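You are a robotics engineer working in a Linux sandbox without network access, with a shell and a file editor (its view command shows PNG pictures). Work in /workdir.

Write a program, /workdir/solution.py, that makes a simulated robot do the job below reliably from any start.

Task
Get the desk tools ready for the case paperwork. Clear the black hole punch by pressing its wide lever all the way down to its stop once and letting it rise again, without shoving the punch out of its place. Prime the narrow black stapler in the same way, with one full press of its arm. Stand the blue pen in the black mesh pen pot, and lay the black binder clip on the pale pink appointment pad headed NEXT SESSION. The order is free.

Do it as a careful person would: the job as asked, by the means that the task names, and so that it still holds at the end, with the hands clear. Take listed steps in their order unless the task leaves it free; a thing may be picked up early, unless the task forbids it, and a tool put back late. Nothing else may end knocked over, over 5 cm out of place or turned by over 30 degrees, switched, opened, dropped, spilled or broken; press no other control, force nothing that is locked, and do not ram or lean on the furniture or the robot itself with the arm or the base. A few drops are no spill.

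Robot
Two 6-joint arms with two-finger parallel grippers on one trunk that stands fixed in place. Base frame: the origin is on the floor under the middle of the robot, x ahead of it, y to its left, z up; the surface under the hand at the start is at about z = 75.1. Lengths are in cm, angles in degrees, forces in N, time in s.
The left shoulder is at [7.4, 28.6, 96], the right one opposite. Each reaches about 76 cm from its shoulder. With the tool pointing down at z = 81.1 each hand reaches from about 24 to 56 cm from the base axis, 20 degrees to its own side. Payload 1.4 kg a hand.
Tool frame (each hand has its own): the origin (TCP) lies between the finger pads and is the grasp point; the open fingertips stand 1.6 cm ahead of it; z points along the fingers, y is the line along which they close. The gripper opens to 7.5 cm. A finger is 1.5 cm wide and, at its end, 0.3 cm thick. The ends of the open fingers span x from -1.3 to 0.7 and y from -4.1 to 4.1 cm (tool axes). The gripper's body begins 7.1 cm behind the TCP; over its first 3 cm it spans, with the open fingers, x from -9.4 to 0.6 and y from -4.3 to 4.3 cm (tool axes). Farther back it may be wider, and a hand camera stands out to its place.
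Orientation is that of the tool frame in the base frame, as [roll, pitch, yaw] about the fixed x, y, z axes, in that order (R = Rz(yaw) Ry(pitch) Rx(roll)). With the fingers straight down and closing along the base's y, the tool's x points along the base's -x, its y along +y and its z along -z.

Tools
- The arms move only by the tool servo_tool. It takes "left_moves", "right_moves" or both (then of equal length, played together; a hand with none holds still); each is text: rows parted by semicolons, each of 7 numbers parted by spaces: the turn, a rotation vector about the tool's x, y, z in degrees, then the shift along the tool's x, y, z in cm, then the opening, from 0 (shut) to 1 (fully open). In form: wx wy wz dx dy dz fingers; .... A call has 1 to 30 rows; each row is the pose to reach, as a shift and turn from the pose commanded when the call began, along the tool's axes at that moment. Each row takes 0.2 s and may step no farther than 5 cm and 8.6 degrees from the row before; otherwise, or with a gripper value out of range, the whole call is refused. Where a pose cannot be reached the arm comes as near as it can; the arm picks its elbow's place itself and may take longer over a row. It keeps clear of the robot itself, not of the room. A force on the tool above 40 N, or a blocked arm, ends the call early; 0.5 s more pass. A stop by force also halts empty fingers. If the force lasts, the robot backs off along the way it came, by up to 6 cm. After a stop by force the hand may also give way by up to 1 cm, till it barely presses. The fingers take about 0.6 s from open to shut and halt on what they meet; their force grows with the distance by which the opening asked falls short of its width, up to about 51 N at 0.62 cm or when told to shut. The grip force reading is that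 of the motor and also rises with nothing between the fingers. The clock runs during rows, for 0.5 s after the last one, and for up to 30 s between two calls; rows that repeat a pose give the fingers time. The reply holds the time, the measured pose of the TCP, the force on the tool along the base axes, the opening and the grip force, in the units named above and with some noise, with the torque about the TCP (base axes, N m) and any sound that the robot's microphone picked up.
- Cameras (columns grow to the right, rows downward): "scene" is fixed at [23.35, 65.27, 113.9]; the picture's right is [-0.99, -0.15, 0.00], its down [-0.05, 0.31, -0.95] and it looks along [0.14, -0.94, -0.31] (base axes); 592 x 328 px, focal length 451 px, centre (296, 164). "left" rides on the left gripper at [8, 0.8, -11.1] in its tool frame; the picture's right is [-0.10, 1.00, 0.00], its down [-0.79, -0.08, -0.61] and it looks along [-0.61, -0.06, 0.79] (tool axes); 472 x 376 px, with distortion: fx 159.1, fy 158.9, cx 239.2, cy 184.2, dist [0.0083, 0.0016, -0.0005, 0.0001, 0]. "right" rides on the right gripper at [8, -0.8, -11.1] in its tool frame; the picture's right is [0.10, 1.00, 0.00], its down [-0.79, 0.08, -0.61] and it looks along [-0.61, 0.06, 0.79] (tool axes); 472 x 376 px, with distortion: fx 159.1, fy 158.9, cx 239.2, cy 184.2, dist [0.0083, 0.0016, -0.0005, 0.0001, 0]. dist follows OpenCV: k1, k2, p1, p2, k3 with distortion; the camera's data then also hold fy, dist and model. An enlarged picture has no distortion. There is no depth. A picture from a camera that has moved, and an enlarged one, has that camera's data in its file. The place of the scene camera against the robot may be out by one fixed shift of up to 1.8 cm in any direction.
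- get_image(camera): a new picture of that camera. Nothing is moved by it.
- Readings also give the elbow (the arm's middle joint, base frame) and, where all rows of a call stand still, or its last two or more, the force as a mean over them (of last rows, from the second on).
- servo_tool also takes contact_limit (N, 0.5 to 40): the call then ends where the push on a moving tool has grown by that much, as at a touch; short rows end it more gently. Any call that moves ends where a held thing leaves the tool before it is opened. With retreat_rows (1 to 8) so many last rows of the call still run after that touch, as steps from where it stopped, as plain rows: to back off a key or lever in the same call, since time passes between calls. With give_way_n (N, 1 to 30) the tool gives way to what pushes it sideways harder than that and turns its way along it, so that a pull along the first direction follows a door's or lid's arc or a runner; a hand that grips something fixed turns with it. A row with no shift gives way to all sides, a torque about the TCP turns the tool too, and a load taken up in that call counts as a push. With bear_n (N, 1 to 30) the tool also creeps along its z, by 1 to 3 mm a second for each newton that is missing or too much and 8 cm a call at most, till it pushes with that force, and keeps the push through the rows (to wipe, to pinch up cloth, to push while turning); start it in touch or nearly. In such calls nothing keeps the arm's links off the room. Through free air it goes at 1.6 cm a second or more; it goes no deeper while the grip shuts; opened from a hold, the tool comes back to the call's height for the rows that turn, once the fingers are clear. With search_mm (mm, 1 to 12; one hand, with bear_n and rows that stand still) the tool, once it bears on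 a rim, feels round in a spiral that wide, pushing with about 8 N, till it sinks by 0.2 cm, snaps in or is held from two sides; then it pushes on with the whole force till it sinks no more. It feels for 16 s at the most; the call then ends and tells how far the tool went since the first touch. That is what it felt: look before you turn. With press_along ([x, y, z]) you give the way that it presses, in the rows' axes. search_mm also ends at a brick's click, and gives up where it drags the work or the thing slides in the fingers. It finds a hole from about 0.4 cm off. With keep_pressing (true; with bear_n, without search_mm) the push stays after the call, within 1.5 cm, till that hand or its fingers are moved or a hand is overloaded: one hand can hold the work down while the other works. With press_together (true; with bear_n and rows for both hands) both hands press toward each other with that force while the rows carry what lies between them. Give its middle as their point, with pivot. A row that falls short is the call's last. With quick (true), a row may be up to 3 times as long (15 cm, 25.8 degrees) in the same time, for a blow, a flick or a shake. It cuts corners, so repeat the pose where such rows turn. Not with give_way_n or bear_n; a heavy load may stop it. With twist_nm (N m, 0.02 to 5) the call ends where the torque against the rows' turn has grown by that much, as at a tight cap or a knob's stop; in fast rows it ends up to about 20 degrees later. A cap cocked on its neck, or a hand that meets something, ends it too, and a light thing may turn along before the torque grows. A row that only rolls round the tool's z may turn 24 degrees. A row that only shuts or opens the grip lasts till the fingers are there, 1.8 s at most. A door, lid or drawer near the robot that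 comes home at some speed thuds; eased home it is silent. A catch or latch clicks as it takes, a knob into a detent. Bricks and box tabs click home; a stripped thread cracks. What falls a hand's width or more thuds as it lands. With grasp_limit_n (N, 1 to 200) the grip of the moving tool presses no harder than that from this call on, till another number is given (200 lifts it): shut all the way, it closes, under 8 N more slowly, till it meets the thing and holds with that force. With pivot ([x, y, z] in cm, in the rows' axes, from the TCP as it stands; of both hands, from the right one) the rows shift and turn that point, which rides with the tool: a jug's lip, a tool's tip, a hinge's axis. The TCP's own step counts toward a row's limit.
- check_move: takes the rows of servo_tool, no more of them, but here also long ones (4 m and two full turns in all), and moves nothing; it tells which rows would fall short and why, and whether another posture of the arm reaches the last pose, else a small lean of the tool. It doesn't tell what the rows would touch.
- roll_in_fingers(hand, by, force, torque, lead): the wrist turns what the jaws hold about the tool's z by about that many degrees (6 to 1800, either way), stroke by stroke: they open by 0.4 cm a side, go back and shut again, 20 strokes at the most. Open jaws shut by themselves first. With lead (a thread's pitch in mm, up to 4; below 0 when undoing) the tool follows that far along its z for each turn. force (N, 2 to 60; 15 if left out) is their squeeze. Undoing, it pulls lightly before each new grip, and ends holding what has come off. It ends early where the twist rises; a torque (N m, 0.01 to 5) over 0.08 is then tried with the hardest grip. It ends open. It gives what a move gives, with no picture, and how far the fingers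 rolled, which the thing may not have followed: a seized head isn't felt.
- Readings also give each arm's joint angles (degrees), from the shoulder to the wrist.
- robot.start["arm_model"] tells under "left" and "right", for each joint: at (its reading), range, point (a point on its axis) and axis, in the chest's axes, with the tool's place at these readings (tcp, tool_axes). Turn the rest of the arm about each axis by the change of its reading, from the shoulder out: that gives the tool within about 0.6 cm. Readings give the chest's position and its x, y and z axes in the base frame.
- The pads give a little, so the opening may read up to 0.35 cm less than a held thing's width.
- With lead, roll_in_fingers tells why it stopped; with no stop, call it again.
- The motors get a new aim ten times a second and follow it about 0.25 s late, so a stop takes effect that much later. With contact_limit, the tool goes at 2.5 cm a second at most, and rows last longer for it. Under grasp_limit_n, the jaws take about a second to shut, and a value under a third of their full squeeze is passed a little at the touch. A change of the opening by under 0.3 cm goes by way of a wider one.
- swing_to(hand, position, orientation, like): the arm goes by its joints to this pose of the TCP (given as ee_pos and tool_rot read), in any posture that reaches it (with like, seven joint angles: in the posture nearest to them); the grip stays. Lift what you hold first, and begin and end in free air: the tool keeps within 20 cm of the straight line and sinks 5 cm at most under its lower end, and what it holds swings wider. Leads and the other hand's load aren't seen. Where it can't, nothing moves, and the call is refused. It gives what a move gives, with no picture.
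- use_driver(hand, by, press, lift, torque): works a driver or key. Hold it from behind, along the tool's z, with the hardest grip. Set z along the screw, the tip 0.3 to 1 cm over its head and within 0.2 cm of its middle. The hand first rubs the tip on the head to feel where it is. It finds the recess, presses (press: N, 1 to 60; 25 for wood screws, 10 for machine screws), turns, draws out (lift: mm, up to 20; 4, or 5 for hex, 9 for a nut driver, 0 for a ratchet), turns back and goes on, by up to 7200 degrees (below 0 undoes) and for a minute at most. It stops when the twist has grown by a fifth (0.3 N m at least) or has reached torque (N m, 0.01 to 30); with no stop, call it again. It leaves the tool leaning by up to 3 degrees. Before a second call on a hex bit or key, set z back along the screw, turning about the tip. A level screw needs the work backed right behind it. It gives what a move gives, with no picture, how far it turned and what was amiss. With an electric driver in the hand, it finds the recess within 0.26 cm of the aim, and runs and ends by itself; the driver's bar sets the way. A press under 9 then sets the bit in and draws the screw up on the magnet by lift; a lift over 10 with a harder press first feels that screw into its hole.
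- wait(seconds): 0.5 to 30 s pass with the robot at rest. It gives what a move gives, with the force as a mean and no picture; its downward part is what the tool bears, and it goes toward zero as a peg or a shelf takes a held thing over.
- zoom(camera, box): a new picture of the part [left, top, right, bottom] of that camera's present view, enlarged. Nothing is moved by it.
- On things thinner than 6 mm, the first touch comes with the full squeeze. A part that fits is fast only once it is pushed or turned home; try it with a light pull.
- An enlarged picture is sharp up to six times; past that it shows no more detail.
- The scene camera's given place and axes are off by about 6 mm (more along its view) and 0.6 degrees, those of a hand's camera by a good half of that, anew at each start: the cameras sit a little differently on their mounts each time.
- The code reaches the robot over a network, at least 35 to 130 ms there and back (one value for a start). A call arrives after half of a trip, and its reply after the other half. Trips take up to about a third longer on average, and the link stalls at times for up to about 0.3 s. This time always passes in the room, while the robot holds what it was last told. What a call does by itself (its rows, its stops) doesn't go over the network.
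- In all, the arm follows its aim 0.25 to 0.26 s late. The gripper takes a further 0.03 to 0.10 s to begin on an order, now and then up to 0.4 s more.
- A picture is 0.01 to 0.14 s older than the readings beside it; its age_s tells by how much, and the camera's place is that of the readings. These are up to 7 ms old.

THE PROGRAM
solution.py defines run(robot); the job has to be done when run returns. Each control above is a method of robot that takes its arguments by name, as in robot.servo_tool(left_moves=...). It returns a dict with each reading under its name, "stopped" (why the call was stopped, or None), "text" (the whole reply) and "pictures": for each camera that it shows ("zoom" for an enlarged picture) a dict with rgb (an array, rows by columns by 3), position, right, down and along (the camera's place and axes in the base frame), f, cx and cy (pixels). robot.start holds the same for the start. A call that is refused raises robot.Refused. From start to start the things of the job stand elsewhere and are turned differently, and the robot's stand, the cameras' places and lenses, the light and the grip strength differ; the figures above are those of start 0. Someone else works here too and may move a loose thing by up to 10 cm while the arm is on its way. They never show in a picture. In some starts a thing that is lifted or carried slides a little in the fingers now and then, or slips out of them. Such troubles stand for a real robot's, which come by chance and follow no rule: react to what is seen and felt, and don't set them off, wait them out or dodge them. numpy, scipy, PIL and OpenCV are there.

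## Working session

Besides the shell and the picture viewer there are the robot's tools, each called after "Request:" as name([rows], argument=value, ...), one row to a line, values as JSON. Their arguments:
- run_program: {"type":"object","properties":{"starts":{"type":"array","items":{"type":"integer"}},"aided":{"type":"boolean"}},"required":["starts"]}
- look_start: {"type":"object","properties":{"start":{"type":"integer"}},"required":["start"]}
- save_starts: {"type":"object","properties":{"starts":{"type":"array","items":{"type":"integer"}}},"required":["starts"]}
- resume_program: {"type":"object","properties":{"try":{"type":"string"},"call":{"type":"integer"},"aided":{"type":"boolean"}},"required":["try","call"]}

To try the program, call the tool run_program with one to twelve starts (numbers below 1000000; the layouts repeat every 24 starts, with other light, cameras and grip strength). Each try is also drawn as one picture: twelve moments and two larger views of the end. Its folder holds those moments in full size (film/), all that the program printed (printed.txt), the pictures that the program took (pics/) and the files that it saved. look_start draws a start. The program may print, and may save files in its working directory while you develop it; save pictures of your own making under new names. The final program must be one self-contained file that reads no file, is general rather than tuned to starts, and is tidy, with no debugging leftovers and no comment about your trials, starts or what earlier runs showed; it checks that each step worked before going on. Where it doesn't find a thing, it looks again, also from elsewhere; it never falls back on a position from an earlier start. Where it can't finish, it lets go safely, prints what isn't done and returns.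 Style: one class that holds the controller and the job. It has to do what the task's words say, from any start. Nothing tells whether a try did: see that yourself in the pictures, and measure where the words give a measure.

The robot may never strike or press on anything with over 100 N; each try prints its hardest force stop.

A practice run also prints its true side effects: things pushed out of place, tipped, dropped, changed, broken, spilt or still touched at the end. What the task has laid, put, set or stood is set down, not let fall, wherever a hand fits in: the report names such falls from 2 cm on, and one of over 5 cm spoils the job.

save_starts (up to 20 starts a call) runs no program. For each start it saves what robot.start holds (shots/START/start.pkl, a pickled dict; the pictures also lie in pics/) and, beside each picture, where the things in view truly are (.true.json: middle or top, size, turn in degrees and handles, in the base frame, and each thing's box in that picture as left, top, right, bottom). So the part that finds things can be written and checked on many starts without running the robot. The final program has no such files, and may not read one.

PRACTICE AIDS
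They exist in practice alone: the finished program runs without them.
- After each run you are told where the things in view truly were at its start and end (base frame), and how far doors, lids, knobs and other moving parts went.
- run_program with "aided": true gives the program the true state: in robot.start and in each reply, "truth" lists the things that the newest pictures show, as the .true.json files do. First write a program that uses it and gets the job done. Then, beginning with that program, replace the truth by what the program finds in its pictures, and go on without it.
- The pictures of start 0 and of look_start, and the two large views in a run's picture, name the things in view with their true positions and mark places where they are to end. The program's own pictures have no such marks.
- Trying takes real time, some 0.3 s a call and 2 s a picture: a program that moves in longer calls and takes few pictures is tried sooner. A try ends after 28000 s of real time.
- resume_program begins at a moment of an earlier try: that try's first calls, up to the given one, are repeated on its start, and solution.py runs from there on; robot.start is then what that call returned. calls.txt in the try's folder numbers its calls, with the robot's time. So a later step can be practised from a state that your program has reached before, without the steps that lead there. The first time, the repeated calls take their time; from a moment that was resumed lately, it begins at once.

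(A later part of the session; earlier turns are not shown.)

Request:
run_program(starts=[128,124,132,133,138,120,121,122], aided=true)

```text
start 128: the program ran to its end; ended at 684 s after 420 calls; force stops 1, the hardest at 42 N; side effects: none; picture: runs/017_start128/film.png
truly, at the start (base frame, cm): hole punch lever middle [39.6, -2.1, 80.9], turned to -0.0 degrees (shut 0.0, open 16.0); stapler arm middle [26.6, -11.5, 79.2], turned to -0.0 degrees (shut 0.0, open 9.0); pen middle [33.9, 14.4, 75.6], turned 86.0 degrees; pen pot top [51.7, 7.9, 75.5], turned -132.0 degrees; binder clip middle [27.2, 0.1, 75.9], turned -73.0 degrees; appointment pad middle [50.1, -14.4, 75.5], turned -147.0 degrees; stapler middle [26.7, -11.4, 76.7], turned -135.0 degrees; green tapping pad middle [30.4, -30.4, 79.4], slid to -0.0 (shut 0.0, open 0.6); hole punch middle [40.3, -2.8, 77.0], turned -135.0 degrees; yellow tapping pad middle [25.5, -35.4, 79.4], slid to -0.0 (shut 0.0, open 0.6); pen pot middle [51.7, 7.9, 80.0], turned -132.0 degrees; counter pointer middle [33.5, -36.8, 78.9], turned to 0.0 degrees (shut 0.0, open 243.0); tap counter middle [28.3, -38.2, 76.9], turned -135.0 degrees; red tapping pad middle [20.5, -40.3, 79.4], slid to -0.0 (shut 0.0, open 0.6); zero button middle [26.5, -43.9, 79.3], slid to -0.0 (shut 0.0, open 0.6); ink pad middle [58.1, -25.8, 75.7], turned -135.0 degrees
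truly, at the end (base frame, cm): hole punch lever middle [39.6, -2.1, 80.9], turned to -0.0 degrees (shut 0.0, open 16.0); stapler arm middle [26.6, -11.5, 79.2], turned to -0.0 degrees (shut 0.0, open 9.0); pen middle [33.9, 14.4, 75.6], turned 86.0 degrees; pen pot top [51.7, 7.9, 75.5], turned -132.0 degrees; binder clip middle [19.6, -4.7, 75.9], turned -70.0 degrees; appointment pad middle [50.1, -14.4, 75.5], turned -147.0 degrees; stapler middle [26.7, -11.4, 76.7], turned -135.0 degrees; hole punch middle [40.3, -2.8, 77.0], turned -135.0 degrees; green tapping pad middle [30.4, -30.4, 79.4], slid to -0.0 (shut 0.0, open 0.6); tap counter middle [28.3, -38.2, 76.9], turned -135.0 degrees; red tapping pad middle [20.5, -40.3, 79.4], slid to -0.0 (shut 0.0, open 0.6); pen pot middle [51.7, 7.9, 80.0], turned -132.0 degrees; dial middle [13.8, -48.4, 79.9], turned to 0.0 degrees (shut 0.0, open 355.0); kitchen timer middle [13.8, -48.4, 76.8], turned -135.0 degrees; ink pad middle [58.1, -25.8, 75.7], turned -135.0 degrees
truly, parts that move: hole punch lever turns from 0 (shut) to 16 (open) degrees: -0 at the start, -0 to 16 on the way, -0 at the end; stapler arm turns from 0 (shut) to 9 (open) degrees: -0 at the start, -0 to 9 on the way, -0 at the end; green tapping pad slides from 0 (shut) to 6 (open) mm: -0 at the start, -0 to -0 on the way, -0 at the end; yellow tapping pad slides from 0 (shut) to 6 (open) mm: -0 at the start, -0 to -0 on the way, -0 at the end; counter pointer turns from 0 (shut) to 243 (open) degrees: 0 at the start, 0 to 0 on the way, 0 at the end; red tapping pad slides from 0 (shut) to 6 (open) mm: -0 at the start, -0 to -0 on the way, -0 at the end; zero button slides from 0 (shut) to 6 (open) mm: -0 at the start, -0 to -0 on the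 way, -0 at the end; metronome catch slides from 0 (shut) to 28 (open) mm: 28 at the start, 28 to 28 on the way, 28 at the end

start 124: the program ran to its end; ended at 260 s after 167 calls; force stops 0; side effects: none; picture: runs/017_start124/film.png
truly, at the start (base frame, cm): hole punch lever middle [42.3, -5.9, 80.9], turned to -0.0 degrees (shut 0.0, open 16.0); stapler arm middle [29.3, -15.4, 79.2], turned to -0.0 degrees (shut 0.0, open 9.0); pen middle [53.8, 4.9, 75.6], turned 129.0 degrees; pen pot top [61.9, 9.9, 75.5], turned 131.0 degrees; binder clip middle [39.9, 8.3, 75.9], turned 132.0 degrees; appointment pad middle [62.4, -9.3, 75.5], turned -68.0 degrees; stapler middle [29.4, -15.3, 76.7], turned -135.0 degrees; hole punch middle [43.0, -6.6, 77.0], turned -135.0 degrees; green tapping pad middle [33.9, -41.0, 79.4], slid to -0.0 (shut 0.0, open 0.6); pen pot middle [61.9, 9.9, 80.0], turned 131.0 degrees; yellow tapping pad middle [29.0, -46.0, 79.4], slid to -0.0 (shut 0.0, open 0.6); counter pointer middle [37.0, -47.4, 78.9], turned to 0.0 degrees (shut 0.0, open 243.0); ink pad middle [60.8, -29.7, 75.7], turned -135.0 degrees; tap counter middle [31.8, -48.8, 76.9], turned -135.0 degrees; red tapping pad middle [24.0, -50.9, 79.4], slid to -0.0 (shut 0.0, open 0.6)
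truly, at the end (base frame, cm): hole punch lever middle [42.3, -5.9, 80.9], turned to -0.0 degrees (shut 0.0, open 16.0); stapler arm middle [29.3, -15.4, 79.2], turned to -0.0 degrees (shut 0.0, open 9.0); pen middle [63.9, 11.2, 82.2], turned 39.0 degrees; pen pot top [61.9, 9.9, 75.5], turned 131.0 degrees; binder clip middle [61.6, -9.8, 76.8], turned 111.0 degrees; appointment pad middle [62.4, -9.3, 75.5], turned -68.0 degrees; yellow tapping pad middle [29.0, -46.0, 79.4], slid to -0.0 (shut 0.0, open 0.6); green tapping pad middle [33.9, -41.0, 79.4], slid to -0.0 (shut 0.0, open 0.6); red tapping pad middle [24.0, -50.9, 79.4], slid to -0.0 (shut 0.0, open 0.6); counter pointer middle [37.0, -47.4, 78.9], turned to 0.0 degrees (shut 0.0, open 243.0); tap counter middle [31.8, -48.8, 76.9], turned -135.0 degrees; zero button middle [30.1, -54.5, 79.3], slid to -0.0 (shut 0.0, open 0.6); dial middle [17.3, -59.0, 79.9], turned to 0.0 degrees (shut 0.0, open 355.0); metronome weight middle [49.6, -61.0, 89.8], slid to -0.0 (shut -3.0, open 2.8); kitchen timer middle [17.3, -59.0, 76.8], turned -135.0 degrees; stapler middle [29.4, -15.3, 76.7], turned -135.0 degrees
truly, parts that move: hole punch lever turns from 0 (shut) to 16 (open) degrees: -0 at the start, -0 to 16 on the way, -0 at the end; stapler arm turns from 0 (shut) to 9 (open) degrees: -0 at the start, -0 to 9 on the way, -0 at the end; green tapping pad slides from 0 (shut) to 6 (open) mm: -0 at the start, -0 to -0 on the way, -0 at the end; yellow tapping pad slides from 0 (shut) to 6 (open) mm: -0 at the start, -0 to -0 on the way, -0 at the end; counter pointer turns from 0 (shut) to 243 (open) degrees: 0 at the start, 0 to 0 on the way, 0 at the end; red tapping pad slides from 0 (shut) to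 6 (open) mm: -0 at the start, -0 to -0 on the way, -0 at the end; top desk drawer slides from 0 (shut) to 400 (open) mm: 0 at the start, 0 to 0 on the way, 0 at the end; ink pad lid turns from 0 (shut) to 180 (open) degrees: 180 at the start, 180 to 180 on the way, 180 at the end

start 132: the program ran to its end; ended at 351 s after 202 calls; force stops 0; side effects: none; picture: runs/017_start132/film.png
truly, at the start (base frame, cm): hole punch lever middle [39.0, -2.7, 80.9], turned to -0.0 degrees (shut 0.0, open 16.0); stapler arm middle [26.1, -12.1, 79.2], turned to -0.0 degrees (shut 0.0, open 9.0); pen middle [47.7, 11.0, 75.6], turned 169.0 degrees; pen pot top [63.6, 13.5, 75.5], turned 137.0 degrees; binder clip middle [32.7, 5.8, 75.9], turned 44.0 degrees; appointment pad middle [54.4, -11.6, 75.5], turned 146.0 degrees; stapler middle [26.2, -12.0, 76.7], turned -135.0 degrees; hole punch middle [39.7, -3.4, 77.0], turned -135.0 degrees; green tapping pad middle [30.4, -37.5, 79.4], slid to -0.0 (shut 0.0, open 0.6); yellow tapping pad middle [25.5, -42.4, 79.4], slid to -0.0 (shut 0.0, open 0.6); ink pad middle [57.5, -26.4, 75.7], turned -135.0 degrees; counter pointer middle [33.5, -43.9, 78.9], turned to 0.0 degrees (shut 0.0, open 243.0); pen pot middle [63.6, 13.5, 80.0], turned 137.0 degrees; tap counter middle [28.3, -45.2, 76.9], turned -135.0 degrees; ink pad lid middle [62.7, -31.6, 75.3], turned to 180.0 degrees (shut 0.0, open 180.0)
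truly, at the end (base frame, cm): hole punch lever middle [39.0, -2.6, 80.9], turned to -0.0 degrees (shut 0.0, open 16.0); stapler arm middle [26.1, -12.1, 79.2], turned to -0.0 degrees (shut 0.0, open 9.0); pen middle [64.0, 13.4, 81.4], turned 162.0 degrees; pen pot top [63.6, 13.5, 75.5], turned 137.0 degrees; binder clip middle [55.2, -11.1, 76.8], turned -69.0 degrees; appointment pad middle [54.5, -11.6, 75.5], turned 146.0 degrees; yellow tapping pad middle [25.5, -42.4, 79.4], slid to -0.0 (shut 0.0, open 0.6); green tapping pad middle [30.4, -37.5, 79.4], slid to -0.0 (shut 0.0, open 0.6); counter pointer middle [33.5, -43.9, 78.9], turned to 0.0 degrees (shut 0.0, open 243.0); red tapping pad middle [20.5, -47.4, 79.4], slid to -0.0 (shut 0.0, open 0.6); zero button middle [26.5, -51.0, 79.3], slid to -0.0 (shut 0.0, open 0.6); tap counter middle [28.3, -45.2, 76.9], turned -135.0 degrees; dial middle [13.8, -55.5, 79.9], turned to 0.0 degrees (shut 0.0, open 355.0); kitchen timer middle [13.8, -55.5, 76.8], turned -135.0 degrees; index card middle [29.0, -61.5, 75.2], turned -133.0 degrees; metronome rod middle [46.2, -57.5, 78.6], turned to -0.0 degrees (shut -34.0, open 34.0)
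truly, parts that move: hole punch lever turns from 0 (shut) to 16 (open) degrees: -0 at the start, -0 to 16 on the way, -0 at the end; stapler arm turns from 0 (shut) to 9 (open) degrees: -0 at the start, -0 to 9 on the way, -0 at the end; green tapping pad slides from 0 (shut) to 6 (open) mm: -0 at the start, -0 to -0 on the way, -0 at the end; yellow tapping pad slides from 0 (shut) to 6 (open) mm: -0 at the start, -0 to -0 on the way, -0 at the end; counter pointer turns from 0 (shut) to 243 (open) degrees: 0 at the start, 0 to 0 on the way, 0 at the end; ink pad lid turns from 0 (shut) to 180 (open) degrees: 180 at the start, 180 to 180 on the way, 180 at the end; top desk drawer slides from 0 (shut) to 400 (open) mm: 0 at the start, 0 to 0 on the way, 0 at the end; red tapping pad slides from 0 (shut) to 6 (open) mm: -0 at the start, -0 to -0 on the way, -0 at the end

start 133: the program ran to its end; ended at 310 s after 163 calls; force stops 0; side effects: none; picture: runs/017_start133/film.png
truly, at the start (base frame, cm): hole punch lever middle [47.5, -8.3, 80.9], turned to -0.0 degrees (shut 0.0, open 16.0); stapler arm middle [34.5, -17.8, 79.2], turned to -0.0 degrees (shut 0.0, open 9.0); pen middle [60.0, 19.2, 75.6], turned 64.0 degrees; pen pot top [66.4, 10.3, 75.5], turned 59.0 degrees; binder clip middle [44.3, 10.3, 75.9], turned -122.0 degrees; appointment pad middle [71.5, -15.1, 75.5], turned 84.0 degrees; red tapping pad middle [27.6, -47.4, 79.4], slid to -0.0 (shut 0.0, open 0.6); yellow tapping pad middle [32.5, -42.4, 79.4], slid to -0.0 (shut 0.0, open 0.6); zero button middle [33.6, -51.0, 79.3], slid to -0.0 (shut 0.0, open 0.6); dial middle [20.9, -55.5, 79.9], turned to 0.0 degrees (shut 0.0, open 355.0); tap counter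 middle [35.4, -45.3, 76.9], turned -135.0 degrees; kitchen timer middle [20.9, -55.5, 76.8], turned -135.0 degrees; green tapping pad middle [37.5, -37.5, 79.4], slid to -0.0 (shut 0.0, open 0.6); counter pointer middle [40.6, -43.9, 78.9], turned to 0.0 degrees (shut 0.0, open 243.0); tall glass middle [14.8, -62.9, 83.0], turned -135.0 degrees; index card middle [36.1, -61.5, 75.2], turned -133.0 degrees
truly, at the end (base frame, cm): hole punch lever middle [47.5, -8.3, 80.9], turned to -0.0 degrees (shut 0.0, open 16.0); stapler arm middle [34.6, -17.8, 79.2], turned to -0.0 degrees (shut 0.0, open 9.0); pen middle [67.0, 10.5, 81.3], turned 169.0 degrees; pen pot top [66.4, 10.3, 75.5], turned 59.0 degrees; binder clip middle [71.6, -15.0, 76.8], turned -77.0 degrees; appointment pad middle [71.5, -15.1, 75.5], turned 84.0 degrees; yellow tapping pad middle [32.5, -42.4, 79.4], slid to -0.0 (shut 0.0, open 0.6); red tapping pad middle [27.6, -47.4, 79.4], slid to -0.0 (shut 0.0, open 0.6); green tapping pad middle [37.5, -37.5, 79.4], slid to -0.0 (shut 0.0, open 0.6); zero button middle [33.6, -51.0, 79.3], slid to -0.0 (shut 0.0, open 0.6); tap counter middle [35.4, -45.3, 76.9], turned -135.0 degrees; counter pointer middle [40.6, -43.9, 78.9], turned to 0.0 degrees (shut 0.0, open 243.0); dial middle [20.9, -55.5, 79.9], turned to 0.0 degrees (shut 0.0, open 355.0); kitchen timer middle [20.9, -55.5, 76.8], turned -135.0 degrees; tall glass middle [14.8, -62.9, 83.0], turned -135.0 degrees; stapler middle [34.7, -17.7, 76.7], turned -135.0 degrees
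truly, parts that move: hole punch lever turns from 0 (shut) to 16 (open) degrees: -0 at the start, -0 to 16 on the way, -0 at the end; stapler arm turns from 0 (shut) to 9 (open) degrees: -0 at the start, -0 to 9 on the way, -0 at the end; red tapping pad slides from 0 (shut) to 6 (open) mm: -0 at the start, -0 to -0 on the way, -0 at the end; yellow tapping pad slides from 0 (shut) to 6 (open) mm: -0 at the start, -0 to -0 on the way, -0 at the end; zero button slides from 0 (shut) to 6 (open) mm: -0 at the start, -0 to -0 on the way, -0 at the end; dial turns from 0 (shut) to 355 (open) degrees: 0 at the start, 0 to 0 on the way, 0 at the end; green tapping pad slides from 0 (shut) to 6 (open) mm: -0 at the start, -0 to -0 on the way, -0 at the end; counter pointer turns from 0 (shut) to 243 (open) degrees: 0 at the start, 0 to 0 on the way, 0 at the end

start 138: the program ran to its end; ended at 226 s after 134 calls; force stops 0; side effects: none; picture: runs/017_start138/film.png
truly, at the start (base frame, cm): hole punch lever middle [44.6, -4.1, 80.9], turned to -0.0 degrees (shut 0.0, open 16.0); stapler arm middle [31.6, -13.6, 79.2], turned to -0.0 degrees (shut 0.0, open 9.0); pen middle [53.7, 14.4, 75.6], turned 60.0 degrees; pen pot top [55.4, 2.5, 75.5], turned 126.0 degrees; binder clip middle [27.0, 2.0, 75.9], turned -72.0 degrees; appointment pad middle [52.8, -17.5, 75.5], turned -28.0 degrees; stapler middle [31.7, -13.5, 76.7], turned -135.0 degrees; hole punch middle [45.3, -4.9, 77.0], turned -135.0 degrees; green tapping pad middle [30.4, -37.5, 79.4], slid to -0.0 (shut 0.0, open 0.6); pen pot middle [55.4, 2.5, 80.0], turned 126.0 degrees; yellow tapping pad middle [25.5, -42.4, 79.4], slid to -0.0 (shut 0.0, open 0.6); counter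 pointer middle [33.5, -43.9, 78.9], turned to 0.0 degrees (shut 0.0, open 243.0); tap counter middle [28.3, -45.3, 76.9], turned -135.0 degrees; ink pad middle [63.1, -27.9, 75.7], turned -135.0 degrees
truly, at the end (base frame, cm): hole punch lever middle [44.6, -4.1, 80.9], turned to -0.0 degrees (shut 0.0, open 16.0); stapler arm middle [31.7, -13.6, 79.2], turned to -0.0 degrees (shut 0.0, open 9.0); pen middle [57.2, 1.6, 82.1], turned -27.0 degrees; pen pot top [55.4, 2.5, 75.5], turned 126.0 degrees; binder clip middle [52.7, -18.1, 76.8], turned -75.0 degrees; appointment pad middle [52.8, -17.5, 75.5], turned -28.0 degrees; yellow tapping pad middle [25.5, -42.4, 79.4], slid to -0.0 (shut 0.0, open 0.6); green tapping pad middle [30.4, -37.5, 79.4], slid to -0.0 (shut 0.0, open 0.6); counter pointer middle [33.5, -43.9, 78.9], turned to 0.0 degrees (shut 0.0, open 243.0); red tapping pad middle [20.5, -47.4, 79.4], slid to -0.0 (shut 0.0, open 0.6); zero button middle [26.5, -51.0, 79.3], slid to -0.0 (shut 0.0, open 0.6); tap counter middle [28.3, -45.3, 76.9], turned -135.0 degrees; dial middle [13.8, -55.5, 79.9], turned to 0.0 degrees (shut 0.0, open 355.0); kitchen timer middle [13.8, -55.5, 76.8], turned -135.0 degrees; metronome catch middle [43.7, -57.0, 77.9], slid to 2.8 (shut 0.0, open 2.8); index card middle [29.0, -61.5, 75.2], turned -133.0 degrees
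truly, parts that move: hole punch lever turns from 0 (shut) to 16 (open) degrees: -0 at the start, -0 to 16 on the way, -0 at the end; stapler arm turns from 0 (shut) to 9 (open) degrees: -0 at the start, -0 to 9 on the way, -0 at the end; green tapping pad slides from 0 (shut) to 6 (open) mm: -0 at the start, -0 to -0 on the way, -0 at the end; yellow tapping pad slides from 0 (shut) to 6 (open) mm: -0 at the start, -0 to -0 on the way, -0 at the end; counter pointer turns from 0 (shut) to 243 (open) degrees: 0 at the start, 0 to 0 on the way, 0 at the end; top desk drawer slides from 0 (shut) to 400 (open) mm: 0 at the start, 0 to 0 on the way, 0 at the end; red tapping pad slides from 0 (shut) to 6 (open) mm: -0 at the start, -0 to -0 on the way, -0 at the end; ink pad lid turns from 0 (shut) to 180 (open) degrees: 180 at the start, 180 to 180 on the way, 180 at the end

start 120: the program ran to its end; ended at 222 s after 136 calls; force stops 0; side effects: none; picture: runs/017_start120/film.png
truly, at the start (base frame, cm): hole punch lever middle [38.4, -10.3, 80.9], turned to -0.0 degrees (shut 0.0, open 16.0); stapler arm middle [25.5, -19.8, 79.2], turned to -0.0 degrees (shut 0.0, open 9.0); pen middle [48.2, 6.7, 75.6], turned -143.0 degrees; pen pot top [55.6, -0.1, 75.5], turned 147.0 degrees; binder clip middle [18.8, -7.5, 75.9], turned 132.0 degrees; appointment pad middle [53.5, -21.8, 75.5], turned -147.0 degrees; green tapping pad middle [30.4, -37.5, 79.4], slid to -0.0 (shut 0.0, open 0.6); stapler middle [25.6, -19.7, 76.7], turned -135.0 degrees; yellow tapping pad middle [25.5, -42.4, 79.4], slid to -0.0 (shut 0.0, open 0.6); hole punch middle [39.2, -11.0, 77.0], turned -135.0 degrees; counter pointer middle [33.5, -43.9, 78.9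], turned to 0.0 degrees (shut 0.0, open 243.0); tap counter middle [28.3, -45.2, 76.9], turned -135.0 degrees; red tapping pad middle [20.5, -47.4, 79.4], slid to -0.0 (shut 0.0, open 0.6); zero button middle [26.5, -51.0, 79.3], slid to -0.0 (shut 0.0, open 0.6); pen pot middle [55.6, -0.1, 80.0], turned 147.0 degrees; ink pad middle [57.0, -34.0, 75.7], turned -135.0 degrees
truly, at the end (base frame, cm): hole punch lever middle [38.5, -10.3, 80.9], turned to -0.0 degrees (shut 0.0, open 16.0); stapler arm middle [25.5, -19.7, 79.2], turned to -0.0 degrees (shut 0.0, open 9.0); pen middle [56.1, -0.2, 81.4], turned 136.0 degrees; pen pot top [55.7, -0.1, 75.5], turned 147.0 degrees; binder clip middle [53.3, -21.6, 76.8], turned 101.0 degrees; appointment pad middle [53.5, -21.8, 75.5], turned -147.0 degrees; yellow tapping pad middle [25.5, -42.4, 79.4], slid to -0.0 (shut 0.0, open 0.6); green tapping pad middle [30.4, -37.5, 79.4], slid to -0.0 (shut 0.0, open 0.6); counter pointer middle [33.5, -43.9, 78.9], turned to 0.0 degrees (shut 0.0, open 243.0); red tapping pad middle [20.5, -47.4, 79.4], slid to -0.0 (shut 0.0, open 0.6); zero button middle [26.5, -51.0, 79.3], slid to -0.0 (shut 0.0, open 0.6); tap counter middle [28.3, -45.2, 76.9], turned -135.0 degrees; metronome weight middle [46.1, -57.4, 89.8], slid to -0.0 (shut -3.0, open 2.8); dial middle [13.8, -55.5, 79.9], turned to 0.0 degrees (shut 0.0, open 355.0); kitchen timer middle [13.8, -55.5, 76.8], turned -135.0 degrees; stapler middle [25.6, -19.6, 76.7], turned -135.0 degrees
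truly, parts that move: hole punch lever turns from 0 (shut) to 16 (open) degrees: -0 at the start, -0 to 16 on the way, -0 at the end; stapler arm turns from 0 (shut) to 9 (open) degrees: -0 at the start, -0 to 9 on the way, -0 at the end; green tapping pad slides from 0 (shut) to 6 (open) mm: -0 at the start, -0 to -0 on the way, -0 at the end; yellow tapping pad slides from 0 (shut) to 6 (open) mm: -0 at the start, -0 to -0 on the way, -0 at the end; counter pointer turns from 0 (shut) to 243 (open) degrees: 0 at the start, 0 to 0 on the way, 0 at the end; red tapping pad slides from 0 (shut) to 6 (open) mm: -0 at the start, -0 to -0 on the way, -0 at the end; zero button slides from 0 (shut) to 6 (open) mm: -0 at the start, -0 to -0 on the way, -0 at the end; ink pad lid turns from 0 (shut) to 180 (open) degrees: 180 at the start, 180 to 180 on the way, 180 at the end

start 121: the program ran to its end; ended at 231 s after 139 calls; force stops 0; side effects: none; picture: runs/017_start121/film.png
truly, at the start (base frame, cm): hole punch lever middle [45.2, -10.6, 80.9], turned to -0.0 degrees (shut 0.0, open 16.0); stapler arm middle [32.3, -20.0, 79.2], turned to -0.0 degrees (shut 0.0, open 9.0); pen middle [47.7, 4.3, 75.6], turned 42.0 degrees; pen pot top [61.3, 3.9, 75.5], turned -128.0 degrees; binder clip middle [31.8, -3.5, 75.9], turned -57.0 degrees; appointment pad middle [47.9, -29.9, 75.5], turned 180.0 degrees; stapler middle [32.4, -19.9, 76.7], turned -135.0 degrees; green tapping pad middle [30.4, -44.5, 79.4], slid to -0.0 (shut 0.0, open 0.6); hole punch middle [46.0, -11.3, 77.0], turned -135.0 degrees; yellow tapping pad middle [25.5, -49.5, 79.4], slid to -0.0 (shut 0.0, open 0.6); counter pointer middle [33.5, -50.9, 78.9],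 turned to 0.0 degrees (shut 0.0, open 243.0); tap counter middle [28.3, -52.3, 76.9], turned -135.0 degrees; red tapping pad middle [20.5, -54.4, 79.4], slid to -0.0 (shut 0.0, open 0.6); zero button middle [26.5, -58.0, 79.3], slid to -0.0 (shut 0.0, open 0.6); pen pot middle [61.3, 3.9, 80.0], turned -128.0 degrees; ink pad middle [63.8, -34.3, 75.7], turned -135.0 degrees
truly, at the end (base frame, cm): hole punch lever middle [45.3, -10.6, 80.9], turned to -0.0 degrees (shut 0.0, open 16.0); stapler arm middle [32.3, -20.0, 79.2], turned to -0.0 degrees (shut 0.0, open 9.0); pen middle [61.9, 3.9, 81.3], turned 155.0 degrees; pen pot top [61.3, 3.9, 75.5], turned -128.0 degrees; binder clip middle [48.1, -29.5, 76.8], turned -89.0 degrees; appointment pad middle [47.9, -29.9, 75.5], turned 180.0 degrees; green tapping pad middle [30.4, -44.5, 79.4], slid to -0.0 (shut 0.0, open 0.6); yellow tapping pad middle [25.5, -49.5, 79.4], slid to -0.0 (shut 0.0, open 0.6); counter pointer middle [33.5, -50.9, 78.9], turned to 0.0 degrees (shut 0.0, open 243.0); red tapping pad middle [20.5, -54.4, 79.4], slid to -0.0 (shut 0.0, open 0.6); tap counter middle [28.3, -52.3, 76.9], turned -135.0 degrees; zero button middle [26.5, -58.0, 79.3], slid to -0.0 (shut 0.0, open 0.6); stapler middle [32.4, -19.9, 76.7], turned -135.0 degrees; dial middle [13.8, -62.6, 79.9], turned to 0.0 degrees (shut 0.0, open 355.0); kitchen timer middle [13.8, -62.6, 76.8], turned -135.0 degrees; metronome catch middle [43.7, -64.1, 77.9], slid to 2.8 (shut 0.0, open 2.8)
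truly, parts that move: hole punch lever turns from 0 (shut) to 16 (open) degrees: -0 at the start, -0 to 16 on the way, -0 at the end; stapler arm turns from 0 (shut) to 9 (open) degrees: -0 at the start, -0 to 9 on the way, -0 at the end; green tapping pad slides from 0 (shut) to 6 (open) mm: -0 at the start, -0 to -0 on the way, -0 at the end; yellow tapping pad slides from 0 (shut) to 6 (open) mm: -0 at the start, -0 to -0 on the way, -0 at the end; counter pointer turns from 0 (shut) to 243 (open) degrees: 0 at the start, 0 to 0 on the way, 0 at the end; red tapping pad slides from 0 (shut) to 6 (open) mm: -0 at the start, -0 to -0 on the way, -0 at the end; zero button slides from 0 (shut) to 6 (open) mm: -0 at the start, -0 to -0 on the way, -0 at the end; top desk drawer slides from 0 (shut) to 400 (open) mm: 0 at the start, 0 to 0 on the way, 0 at the end

start 122: the program ran to its end; ended at 244 s after 149 calls; force stops 0; side effects: none; picture: runs/017_start122/film.png
truly, at the start (base frame, cm): hole punch lever middle [38.7, -10.0, 80.9], turned to -0.0 degrees (shut 0.0, open 16.0); stapler arm middle [25.8, -19.5, 79.2], turned to -0.0 degrees (shut 0.0, open 9.0); pen middle [33.5, 6.2, 75.6], turned -88.0 degrees; pen pot top [54.2, 4.7, 75.5], turned -18.0 degrees; binder clip middle [22.1, -6.4, 75.9], turned -140.0 degrees; appointment pad middle [53.7, -18.6, 75.5], turned 141.0 degrees; stapler middle [25.9, -19.4, 76.7], turned -135.0 degrees; hole punch middle [39.5, -10.7, 77.0], turned -135.0 degrees; green tapping pad middle [30.4, -37.5, 79.4], slid to -0.0 (shut 0.0, open 0.6); yellow tapping pad middle [25.5, -42.4, 79.4], slid to -0.0 (shut 0.0, open 0.6); pen pot middle [54.2, 4.7, 80.0], turned -18.0 degrees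; counter pointer middle [33.5, -43.9, 78.9], turned to 0.0 degrees (shut 0.0, open 243.0); tap counter middle [28.3, -45.2, 76.9], turned -135.0 degrees; red tapping pad middle [20.5, -47.4, 79.4], slid to -0.0 (shut 0.0, open 0.6); zero button middle [26.5, -51.0, 79.3], slid to -0.0 (shut 0.0, open 0.6); ink pad middle [57.2, -33.8, 75.7], turned -135.0 degrees
truly, at the end (base frame, cm): hole punch lever middle [38.6, -10.0, 80.9], turned to -0.0 degrees (shut 0.0, open 16.0); stapler arm middle [25.8, -19.5, 79.2], turned to -0.0 degrees (shut 0.0, open 9.0); pen middle [54.6, 5.1, 81.3], turned -134.0 degrees; pen pot top [54.2, 4.8, 75.5], turned -18.0 degrees; binder clip middle [54.7, -18.2, 76.8], turned -75.0 degrees; appointment pad middle [53.7, -18.6, 75.5], turned 141.0 degrees; yellow tapping pad middle [25.5, -42.4, 79.4], slid to -0.0 (shut 0.0, open 0.6); green tapping pad middle [30.4, -37.5, 79.4], slid to -0.0 (shut 0.0, open 0.6); counter pointer middle [33.5, -43.9, 78.9], turned to 0.0 degrees (shut 0.0, open 243.0); red tapping pad middle [20.5, -47.4, 79.4], slid to -0.0 (shut 0.0, open 0.6); zero button middle [26.5, -51.0, 79.3], slid to -0.0 (shut 0.0, open 0.6); tap counter middle [28.3, -45.2, 76.9], turned -135.0 degrees; metronome weight middle [46.1, -57.4, 89.8], slid to -0.0 (shut -3.0, open 2.8); dial middle [13.8, -55.5, 79.9], turned to 0.0 degrees (shut 0.0, open 355.0); kitchen timer middle [13.8, -55.5, 76.8], turned -135.0 degrees; metronome catch middle [43.7, -57.0, 77.9], slid to 2.8 (shut 0.0, open 2.8)
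truly, parts that move: hole punch lever turns from 0 (shut) to 16 (open) degrees: -0 at the start, -0 to 16 on the way, -0 at the end; stapler arm turns from 0 (shut) to 9 (open) degrees: -0 at the start, -0 to 9 on the way, -0 at the end; green tapping pad slides from 0 (shut) to 6 (open) mm: -0 at the start, -0 to -0 on the way, -0 at the end; yellow tapping pad slides from 0 (shut) to 6 (open) mm: -0 at the start, -0 to -0 on the way, -0 at the end; counter pointer turns from 0 (shut) to 243 (open) degrees: 0 at the start, 0 to 0 on the way, 0 at the end; red tapping pad slides from 0 (shut) to 6 (open) mm: -0 at the start, -0 to -0 on the way, -0 at the end; zero button slides from 0 (shut) to 6 (open) mm: -0 at the start, -0 to -0 on the way, -0 at the end; ink pad lid turns from 0 (shut) to 180 (open) degrees: 180 at the start, 180 to 180 on the way, 180 at the end
```

```bash
cd /workdir/dev; python3 summ.py 017 2500; echo; cut -c1-220 ../runs/017_start128/log.txt | head -150
```

```text
120(L0): sta:r p10 [7 81.42/19] pun:r p10 [11 82.18/21] cli:r p-5 (0.13/3N) cli>:r p10 (-0.13/5N) pen:l p-10 l-18 (0.92/6N) pen>:l p59 pen>:l p49 (0.09/2N) cpu14
121(L1): sta:r p10 [8 81.12/14] pun:r p10 [12 81.97/19] cli:r p-0 (0.03/2N) cli>:r p-0 (-0.09/2N) pen:l p-20 l9 (1.02/2N) pen>:l p63 pen>:l p60 (0.05/2N) cpu14
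122(L2): sta:r p10 [8 81.32/23] pun:r p10 [11 82.09/22] cli:r p-5 l-6 (0.31/8N) cli>:r p5 (0.34/2N) pen:r p5 l-9 (1./3N) pen>:r p63 pen>:r p79 pen>:r p80 (0./3N) cpu19
124(L4): sta:r p10 [8 81.25/18] pun:r p10 [13 81.84/19] cli:r p25 FIND clip@81 cli:r p35 (0.11/4N) cli>:r p35 (-0.21/1N) pen:r p-13 l-27 (1.13/4N) pen>:r p63 pen>:r p65 (0.02/2N) cpu18
128(L8): ??pic2 punch 0.81 [2.9 -4.1 2] ??pic5 punch 0.63 [3.2 -3.9 1] ??pic7 punch 0.75 [3.5 -3.1 1] sta:r p10 [7 81.61/13] pun:r p10 [12 82.30/18] cli:r p5 FIND clip@79 cli:r p-5 FIND clip@94 cli:r p-5 FIND clip@108 cli:r p-5 FIND clip@121 cli:r p-5 FIND clip@135 !!Trouble: the clip is not found where it should be. RECOVER @145 cli:r p-20 l-6 FIND clip@148 cli:r p-20 l-6 FIND clip@162 cli:r p-20 l-6 FIND clip@173 cli:r p-20 l-6 !!c190 t306.4 right n11 at [19.23 -6.31 85.93] read [18.34, -6.06, 86.36] F [0.5, -2.8, 0.1] gap 4.8 stopped in  !!Trouble: the right hand is held up (stopped in row 5 (right hand): the force on the tool passed its limit at 4 RECOVER @190 cli:r p-0 l12 FIND clip@194 cli:r p-0 l12 FIND clip@208 cli:r p-0 l12 FIND clip@221 cli:r p-0 l12 FIND clip@236 cli:r p-0 l12 FIND clip@250 !!Trouble: the clip is not found where it should be. RECOVER @259 cli:r p-5 FIND clip@262 cli:r p-5 FIND clip@275 cli:r p-5 FIND clip@288 cli:r p-5 FIND clip@301 cli:r p-5 FIND clip@313 !!Trouble: the clip is not found where it should be. RECOVER @321 cli:r p-10 l-12 FIND clip@324 cli:r p-10 l-12 FIND clip@338 cli:r p-10 l-12 FIND clip@352 cli:r p-10 l-12 FIND clip@366 cli:r p-10 l-12 FIND clip@381 !!Trouble: the clip is not found where it should be. RECOVER @391 cli:r p-20 l-6 FIND clip@397 !!c399 t666.2 right n18 at [19.79 -6.07 79.48] read [18.63, -5.77, 80.03] F [0.7, 0.4, 0.1] gap 7.5 stopped in r !!Trouble: the right hand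 is held up (stopped in row 3 (right hand): the arm was blocked (arm near the robot's b RECOVER @399 !!Trouble: the right hand is held up (short of its aim). RECOVER @400 !!Trouble: the right hand is held up (short of its aim). RECOVER @401 !!Trouble: the right hand is held up (short of its aim). RECOVER @403 !!Trouble: the right hand is held up (short of its aim). RECOVER @404 !!Trouble: the right hand is held up (short of its aim). pen:l p-10 !!Trouble: the right hand is held up (short of its aim). RECOVER @406 !!Trouble: the right hand is held up (short of its aim). RECOVER @407 !!Trouble: the right hand is held up (short of its aim). RECOVER @408 !!Trouble: the right hand is held up (short of its aim). RECOVER @409 !!Trouble: the right hand is held up (short of its aim). RECOVER @410 !!Trouble: the right hand is held up (short of its aim). RECOVER @411 !!Trouble: the right hand is held up (short of its aim). RECOVER @412 !!Trouble: the right hand is held up (short of its aim). RECOVER @413 !!Trouble: the right hand is held up (short of its a
132(L12): sta:r p10 [8 81.45/17] pun:r p10 [12 82.13/19] cli:r p10 FIND clip@68 cli:r p-0 l-6 (0.4/4N) !!c99 t155.5 right n11 at [29.45 -2.2  82.2 ] read [29.25, -2.49, 82.09] F [1.3, 3.6, 0.9] gap 0.0 stopped in ro !!Trouble: the right hand is held up (stopped in row 9 (right hand): the held thing left the tool; the commanded RECOVER @99 FIND clip@101 cli:r p-5 (0.06/2N) cli>:r p15 (0.45/3N) pen:l p10 (0.56/2N) SET_ASIDE left@152 (0.05/2N) pen:l p-20 l-9 (0.67/2N) pen>:l p60 (0.02/2N) cpu33
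133(L13): sta:r p10 [8 81.15/12] pun:r p10 [14 82.01/19] cli:l p-0 (-0.07/2N) SET_ASIDE left@82 (-0.02/2N) cli:r p40 (-0.11/1N) cli>:r p50 (0./2N) pen:l p-20 l9 (0.82/2N) pen>:l p61 pen>:l p60 (0.02/2N) cpu32
138(L18): sta:r p10 [9 81.11/16] pun:r p10 [14 82.11/19] cli:r p-5 (0.19/3N) cli>:r p5 (-0.1/1N) pen:l p-14 l-18 (0.57/5N) pen>:l p63 pen>:l p61 (-0.01/3N) cpu14

> survey left c0
  pic0 c1 left f533: left 0.97
  pic1 c2 left f159: 
  pic2 c3 left f582: punch 0.81 [2.9 -4.1 2]
  pic3 c8 left f637: pen 0.86 [1.2 -2.2 3]
  pic4 c9 left f640: clip 0.97 [1.6 -2.8 2]
  pic5 c11 left f159: punch 0.63 [3.2 -3.9 1] | pen 0.89 [1.9 -2.0 2] | clip 1.00 [1.9 -2.3 1]
  pic6 c12 left f637: stapler 0.63 [2.3 -2.8 0]
  pic7 c20 left f159: punch 0.75 [3.5 -3.1 1] | stapler 0.64 [2.1 -2.3 -0] | pen 0.98 [2.2 -1.5 1] | clip 1.00 [2.3 -1.5 1]
  pic8 c21 left f618: pot 0.61 [2.8 -2.1 0]
  pic9 c24 left f159: punch 0.65 [2.4 -3.0 -0] | pot 0.61 [1.9 -2.0 0] | pen 0.90 [1.4 -1.5 0] | clip 1.00 [1.2 -1.4 -0]
> survey right c26
  pic10 c27 right f505: right 0.94
  pic11 c28 right f159: punch(x) 0.27 [1.8 -2.7 -1] | stapler 0.89 [0.2 -1.7 -1] | pen 0.87 [1.0 -1.0 -0] | clip 1.00 [0.6 -0.9 -1]
  pic12 c29 right f637: pad 1.00 [0.5 -1.6 -1]
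  pic13 c31 right f159: punch(x) 0.45 [2.2 -2.0 0] | stapler 0.85 [0.7 -1.0 -1] | pot 0.74 [1.7 -1.0 0] | pad 1.00 [1.0 -0.9 -1] | pen 0.91 [1.2 -0.4 0] | clip 1.00 [1.0 -0.4 -0]
  pic14 c33 right f159: punch(x) 0.27 [2.2 -1.9 0] | stapler 0.86 [0.8 -0.9 -1] | pad 1.00 [0.9 -0.8 -0] | pen 0.89 [1.1 -0.3 0] | clip 0.97 [1.0 -0.4 -0]
  pic15 c35 right f159: punch(x) 0.22 [2.3 -1.8 0] | stapler 0.84 [1.0 -0.9 -0] | pot 0.97 [1.6 -0.7 0] | pad 1.00 [1.0 -0.7 -0] | pen 0.91 [1.2 -0.3 1] | clip 1.00 [1.1 -0.4 -0]
> press stapler c35
  plan_press stapler right [30.36 -9.73 82.48] heading 40 pitch 10 lean 0 [ 40.  19. 118.  33.  90.   0.] 0.0s False
  pic16 c38 right f357: stapler 0.96 [1.0 -0.8 -0] | clip 0.97 [1.0 -0.5 -0]
  pic17 c41 right f261: stapler 0.94 [1.0 -0.8 -1] | pad 1.00 [1.0 -0.8 -0] | clip 0.98 [1.1 -0.5 -0]
83.08/3 82.67/4 82.20/4 81.74/5 81.64/10 81.61/13 83.62/-3
  pic18 c52 right f361: stapler 0.93 [1.1 -0.8 -0] | clip 0.97 [1.0 -0.5 -0]
> press punch c52
  plan_press punch right [39.8  -2.43 83.83] heading 39 pitch 10 lean 0 [39. 42. 79. 49. 90. -0.] 0.0s False
  pic19 c55 right f393: punch 0.88 [1.6 -1.1 -1] | pad 1.00 [1.1 -1.1 -1]
  pic20 c58 right f286: punch 0.88 [1.6 -1.1 -1] | pad 1.00 [1.1 -1.1 -1]
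84.41/1 84.33/3 84.06/6 83.83/7 83.61/8 83.29/9 82.99/10 82.68/11 82.37/12 82.32/17 82.30/18 84.82/-2
  pic21 c74 right f391: punch 0.89 [1.5 -1.2 -1] | pad 1.00 [1.1 -1.1 -1]
> clip_is_home c74
> pick clip c74
  plan_pick clip right [26.67 -1.11 77.05] heading 17 pitch 5 lean 0 [ 52.  36. 106.  33.  93.  35.] 0.6s True
  pic22 c77 right f637: clip 0.84 [1.3 -0.7 -0]
  pic23 c79 right f599: 
> find clip right c79
  pic24 c80 right f159: stapler 0.94 [1.2 -1.0 -1] | pad 1.00 [1.1 -1.1 -1]
  pic25 c82 right f159: punch 1.00 [1.4 -1.2 -1] | stapler 0.99 [1.3 -1.0 -1] | pad 1.00 [1.1 -1.1 -1] | pen 0.98 [1.5 -0.6 0]
  pic26 c84 right f159: punch 0.98 [1.4 -1.2 -1] | stapler 0.90 [1.2 -1.0 -1] | pad 1.00 [1.1 -1.1 -1] | pen 1.00 [1.5 -0.6 0]
  pic27 c86 right f159: punch 0.99 [1.4 -1.2 -1] | stapler 1.00 [1.2 -1.0 -1] | pot 0.88 [1.8 -1.2 0]
  pic28 c89 left f159: punch 0.90 [1.4 -1.2 -1] | stapler 1.00 [1.2 -1.0 -1] | pot 0.70 [1.8 -1.2 0] | pen 0.91 [1.5 -0.6 0]
  pic29 c90 left f640: clip 0.96 [1.0 -0.4 -2]
  plan_pick clip right [19.16 -5.66 77.04] heading 18 pitch -5 lean 0 [ 55.  30. 120.  34.  87.  36.] 0.2s True
  pic30 c94 right f637: 
> find clip right c94
  pic31 c95 right f159: stapler 0.88 [1.2 -1.0 -1] | pad 1.00 [1.0 -1.0 -1]
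  pic32 c97 right f159: punch 1.00 [1.4 -1.2 -1] | stapler 0.99 [1.2 -1.0 -1] | pad 1.00 [1.0 -1.0 -1] | pen 0.87 [1.5 -0.6 0]
  pic33 c100 right f159: stapler 1.00 [1.2 -1.0 -1] | pad 1.00 [1.0 -1.0 -1] | pen 1.00 [1.5 -0.6 0]
  pic34 c102 right f159: punch 0.97 [1.4 -1.2 -1] | stapler 1.00 [1.2 -1.0 -1] | pot 0.99 [1.7 -1.2 0]
  pic35 c103 right f637: clip 1.00 [1.3 -0.7 -1]
  plan_pick clip right [19.41 -5.95 77.04] heading 19 pitch -5 lean 0 [ 54.  30. 120.  34.  87.  35.] 0.2s True
  pic36 c106 right f637: 
  pic37 c108 right f570: 
> find clip right c108
  pic38 c109 right f159: pad 1.00 [1.0 -1.0 -1]
  pic39 c111 right f159: punch 1.00 [1.4 -1.2 -1] | stapler 1.00 [1.2 -1.0 -1] | pad 1.00 [1.0 -1.0 -1] | pen 0.90 [1.5 -0.7 0]
  pic40 c114 right f159: stapler 1.00 [1.2 -1.0 -1] | pad 1.00 [1.0 -1.0 -1] | pen 1.00 [1.5 -0.6 0]
  pic41 c117 right f159: punch 0.97 [1.4 -1.2 -1] | stapler 1.00 [1.2 -1.0 -1] | pot 0.96 [1.7 -1.2 0]
  pic42 c118 right f637: clip 1.00 [1.3 -0.8 -1]
  plan_pick clip right [19.4  -5.98 77.04] heading 19 pitch -5 lean 0 [ 54.  30. 120.  34.  87.  35.] 0.3s True
  pic43 c121 right f637: 
> find clip right c121
  pic44 c122 right f159: stapler 0.91 [1.2 -1.0 -1] | pad 1.00 [1.0 -1.0 -1]
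  pic45 c124 right f159: punch 1.00 [1.4 -1.2 -1] | stapler 0.99 [1.2 -1.0 -1] | pad 1.00 [1.0 -1.0 -1] | pen 0.97 [1.5 -0.7 0]
  pic46 c127 right f159: stapler 1.00 [1.2 -1.0 -1] | pad 1.00 [1.0 -1.0 -1] | pen 1.00 [1.5 -0.7 0]
  pic47 c129 right f159: punch 0.95 [1.4 -1.2 -1] | stapler 1.00 [1.2 -1.0 -1] | pot 0.99 [1.6 -1.2 0]
  pic48 c130 right f637: clip 1.00 [1.3 -0.8 -1]
  plan_pick clip right [19.41 -6.   77.04] heading 19 pitch -5 lean 0 [ 54.  30. 120.  34.  87.  34.] 0.2s True
  pic49 c133 right f637: 
  pic50 c135 right f565: 
> find clip right c135
  pic51 c136 right f159: pad 1.00 [1.0 -1.0 -1]
  pic52 c139 right f159: punch 1.00 [1.4 -1.2 -1] | stapler 0.99 [1.2 -1.0 -1] | pad 1.00 [1.0 -1.0 -1] | pen 0.90 [1.5 -0.7 0]
  pic53 c142 right f159: stapler 0.99 [1.2 -1.0 -1] | pad 1.00 [1.0 -1.0 -1] | pen 1.00 [1.5 -0.7 0]
  pic54 c144 right f159: punch 0.96 [1.4 -1.2 -1] | stapler 1.00 [1.2 -1.0 -1] | pot 0.97 [1.6 -1.2 0]
  pic55 c145 right f637: clip 1.00 [1.3 -0.8 -1]
Trouble: the clip is not found where it should be.
> recover c145
> clip_is_home c145
> pick clip c145
  plan_pick clip right [19.75 -5.72 76.97] heading 19 pitch -20 lean -6 [ 52.  44. 102.  54.  84.  33.] 3.1s False
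  pic56 c148 right f637: 
> find clip right c148
  pic57 c149 right f159: stapler 0.98 [1.2 -1.0 -1] | pad 1.00 [1.0 -1.0 -1]
  pic58 c151 right f159: punch 1.00 [1.4 -1.2 -1] | stapler 0.99 [1.2 -1.0 -1] | pad 1.00 [1.0 -1.0 -1] | pen 0.93 [1.5 -0.7 -0]
  pic59 c154 right f159: stapler 1.00 [1.2 -1.0 -1] | pad 1.00 [1.0 -1.0 -1] | pen 1.00 [1.5 -0.7 -0]
  pic60 c156 right f159: punch 0.95 [1.4 -1.2 -1] | stapler 1.00 [1.2 -1.0 -1] | pot 1.00 [1.6 -1.2 0]
  pic61 c157 right f637: clip 1.00 [1.3 -0.8 -1]
  plan_pick clip right [19.74 -5.73 76.97] heading 19 pitch -20 lean -6 [ 52.  44. 102.  54.  84.  33.] 3.3s False
  pic62 c160 right f637: 
  pic63 c162 right f534: 
> find clip right c162
  pic64 c163 right f159: stapler 0.86 [1.2 -1.0 -1] | pad 1.00 [1.0 -1.0 -1]
  pic65 c165 right f159: punch 1.00 [1.4 -1.2 -1] | stapler 0.99 [1.2 -1.0 -1] | pad 1.00 [1.0 -1.0 -1] | pen 0.89 [1.5 -0.7 -0]
  pic66 c167 right f159: stapler 1.00 [1.2 -1.0 -1] | pad 1.00 [1.0 -1.0 -1] | pen 1.00 [1.5 -0.7 -0]
  pic67 c169 right f159: punch 0.95 [1.3 -1.2 -1] | stapler 1.00 [1.2 -1.0 -1] | pot 0.99 [1.6 -1.2 0]
  pic68 c170 right f637: clip 0.99 [1.3 -0.8 -1]
  plan_pick clip right [19.75 -5.73 76.97] heading 19 pitch -20 lean -6 [ 52.  44. 102.  54.  84.  33.] 3.2s False
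  pic69 c173 right f637: 
> find clip right c173
  pic70 c174 right f159: stapler 1.00 [1.2 -1.0 -1]
  pic71 c176 right f159: punch 1.00 [1.3 -1.2 -1] | stapler 0.99 [1.2 -1.0 -1] | pad 1.00 [1.0 -1.0 -1] | pen 0.93 [1.5 -0.7 -0]
  pic72 c179 right f159: stapler 1.00 [1.2 -1.0 -1] | pad 1.00 [1.0 -1.0 -1] | pen 1.00 [1.5 -0.7 -0]
  pic73 c182 right f159: punch 0.96 [1.3 -1.2 -1] | stapler 1.00 [1.2 -1.0 -1] | pot 0.99 [1.5 -1.2 0]
  pic74 c183 right f637: clip 1.00 [1.3 -0.8 -0]
  plan_pick clip right [19.74 -5.73 76.97] heading 20 pitch -20 lean -6 [ 52.  44. 102.  54.  84.  33.] 2.7s False
  pic75 c189 right f637: clip 0.70 [1.2 -0.7 -0]
   c190 t306.4 right n11 at [19.23 -6.31 85.93] read [18.34, -6.06, 86.36] F [0.5, -2.8, 0.1] gap 4.8 stopped in row 5 (right hand): the force on the tool passed its limit at 42 N (the readings are from after the stop) (
Trouble: the right hand is held up (stopped in row 5 (right hand): the force on the tool passed its limit at 42 N (the readings are from after the stop) (hand on the robot's body); the commanded pose is now the measured 
> recover c190
> clip_is_home c191
> pick clip c191
  plan_pick clip right [19.33 -6.21 77.04] heading 20 pitch -0 lean 12 [ 50.  23. 132.  19.  80.  31.] 2.3s True
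  pic76 c194 right f637: 
> find clip right c194
  pic77 c195 right f159: stapler 0.83 [1.2 -1.0 -1] | pad 1.00 [1.0 -1.0 -1]
  pic78 c197 right f159: punch 1.00 [1.4 -1.2 -1] | stapler 1.00 [1.2 -1.0 -1] | pad 1.00 [1.0 -1.0 -1] | pen 0.93 [1.5 -0.7 -0]
  pic79 c200 right f159: stapler 1.00 [1.2 -1.0 -1] | pad 1.00 [1.0 -1.0 -1] | pen 1.00 [1.5 -0.7 -0]
  pic80 c202 right f159: punch 0.98 [1.4 -1.2 -1] | stapler 1.00 [1.2 -1.0 -1] | pot 1.00 [1.5 -1.2 0]
  pic81 c203 right f637: clip 0.99 [1.3 -0.8 -1]
  plan_pick clip right [19.4  -6.36 77.04] heading 19 pitch -0 lean 12 [ 50.  22. 133.  19.  80.  31.] 2.8s True
  pic82 c206 right f637: 
  pic83 c208 right f592: 
> find clip right c208
  pic84 c209 right f159: pad 1.00 [1.0 -1.0 -1]
  pic85 c212 right f159: punch 0.98 [1.3 -1.2 -1] | stapler 0.99 [1.2 -1.0 -1] | pad 1.00 [1.0 -1.0 -1] | pen 0.93 [1.5 -0.7 -0]
  pic86 c215 right f159: stapler 1.00 [1.2 -1.0 -1] | pad 1.00 [1.0 -1.0 -1] | pen 1.00 [1.5 -0.7 -0]
  pic87 c217 right f159: punch 0.97 [1.3 -1.2 -1] | stapler 1.00 [1.2 -1.0 -1] | pot 0.97 [1.5 -1.2 0]
  pic88 c218 right f637: clip 1.00 [1.3 -0.8 -0]
  plan_pick clip right [19.39 -6.36 77.04] heading 20 pitch -0 lean 12 [ 50.  22. 133.  19.  80.  31.] 2.6s True
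  pic89 c221 right f637: 
> find clip right c221
  pic90 c222 right f159: stapler 0.82 [1.3 -1.0 -1] | pad 1.00 [1.0 -1.0 -1]
  pic91 c225 right f159: punch 0.98 [1.3 -1.2 -1] | stapler 0.99 [1.3 -1.0 -1] | pad 1.00 [1.0 -1.0 -1] | pen 0.90 [1.5 -0.7 -0]
  pic92 c228 right f159: stapler 1.00 [1.3 -1.0 -1] | pad 1.00 [1.0 -1.0 -1] | pen 1.00 [1.5 -0.7 -0]
  pic93 c230 right f159: punch 0.99 [1.3 -1.2 -1] | stapler 1.00 [1.3 -1.0 -1] | pot 1.00 [1.5 -1.2 0]
  pic94 c231 right f637: clip 1.00 [1.3 -0.8 -0]
  plan_pick clip right [19.4  -6.36 77.04] heading 20 pitch -0 lean 12 [ 50.  23. 132.  19.  80.  30.] 2.6s True
  pic95 c234 right f637: 
  pic96 c236 right f587: 
> find clip right c236
  pic97 c237 right f159: pad 1.00 [1.0 -1.0 -1]
  pic98 c240 right f159: punch 0.98 [1.3 -1.2 -1] | stapler 1.00 [1.3 -1.0 -1] | pad 1.00 [1.0 -1.0 -1] | pen 0.89 [1.5 -0.7 -0]
  pic99 c243 right f159: stapler 1.00 [1.3 -1.0 -1] | pad 1.00 [1.0 -1.0 -1] | pen 1.00 [1.5 -0.7 -0]
  pic100 c246 right f159: punch 0.98 [1.3 -1.2 -1] | stapler 1.00 [1.3 -1.0 -1] | pot 0.99 [1.5 -1.2 0]
  pic101 c247 right f637: clip 0.99 [1.3 -0.8 -0]
  plan_pick clip right [19.4  -6.39 77.04] heading 20 pitch -0 lean 12 [ 49.  22. 133.  19.  80.  30.] 2.5s True
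  pic102 c250 right f637: 
> find clip right c250
  pic103 c251 right f159: stapler 0.84 [1.3 -1.0 -1] | pad 1.00 [1.0 -1.0 -1]
```

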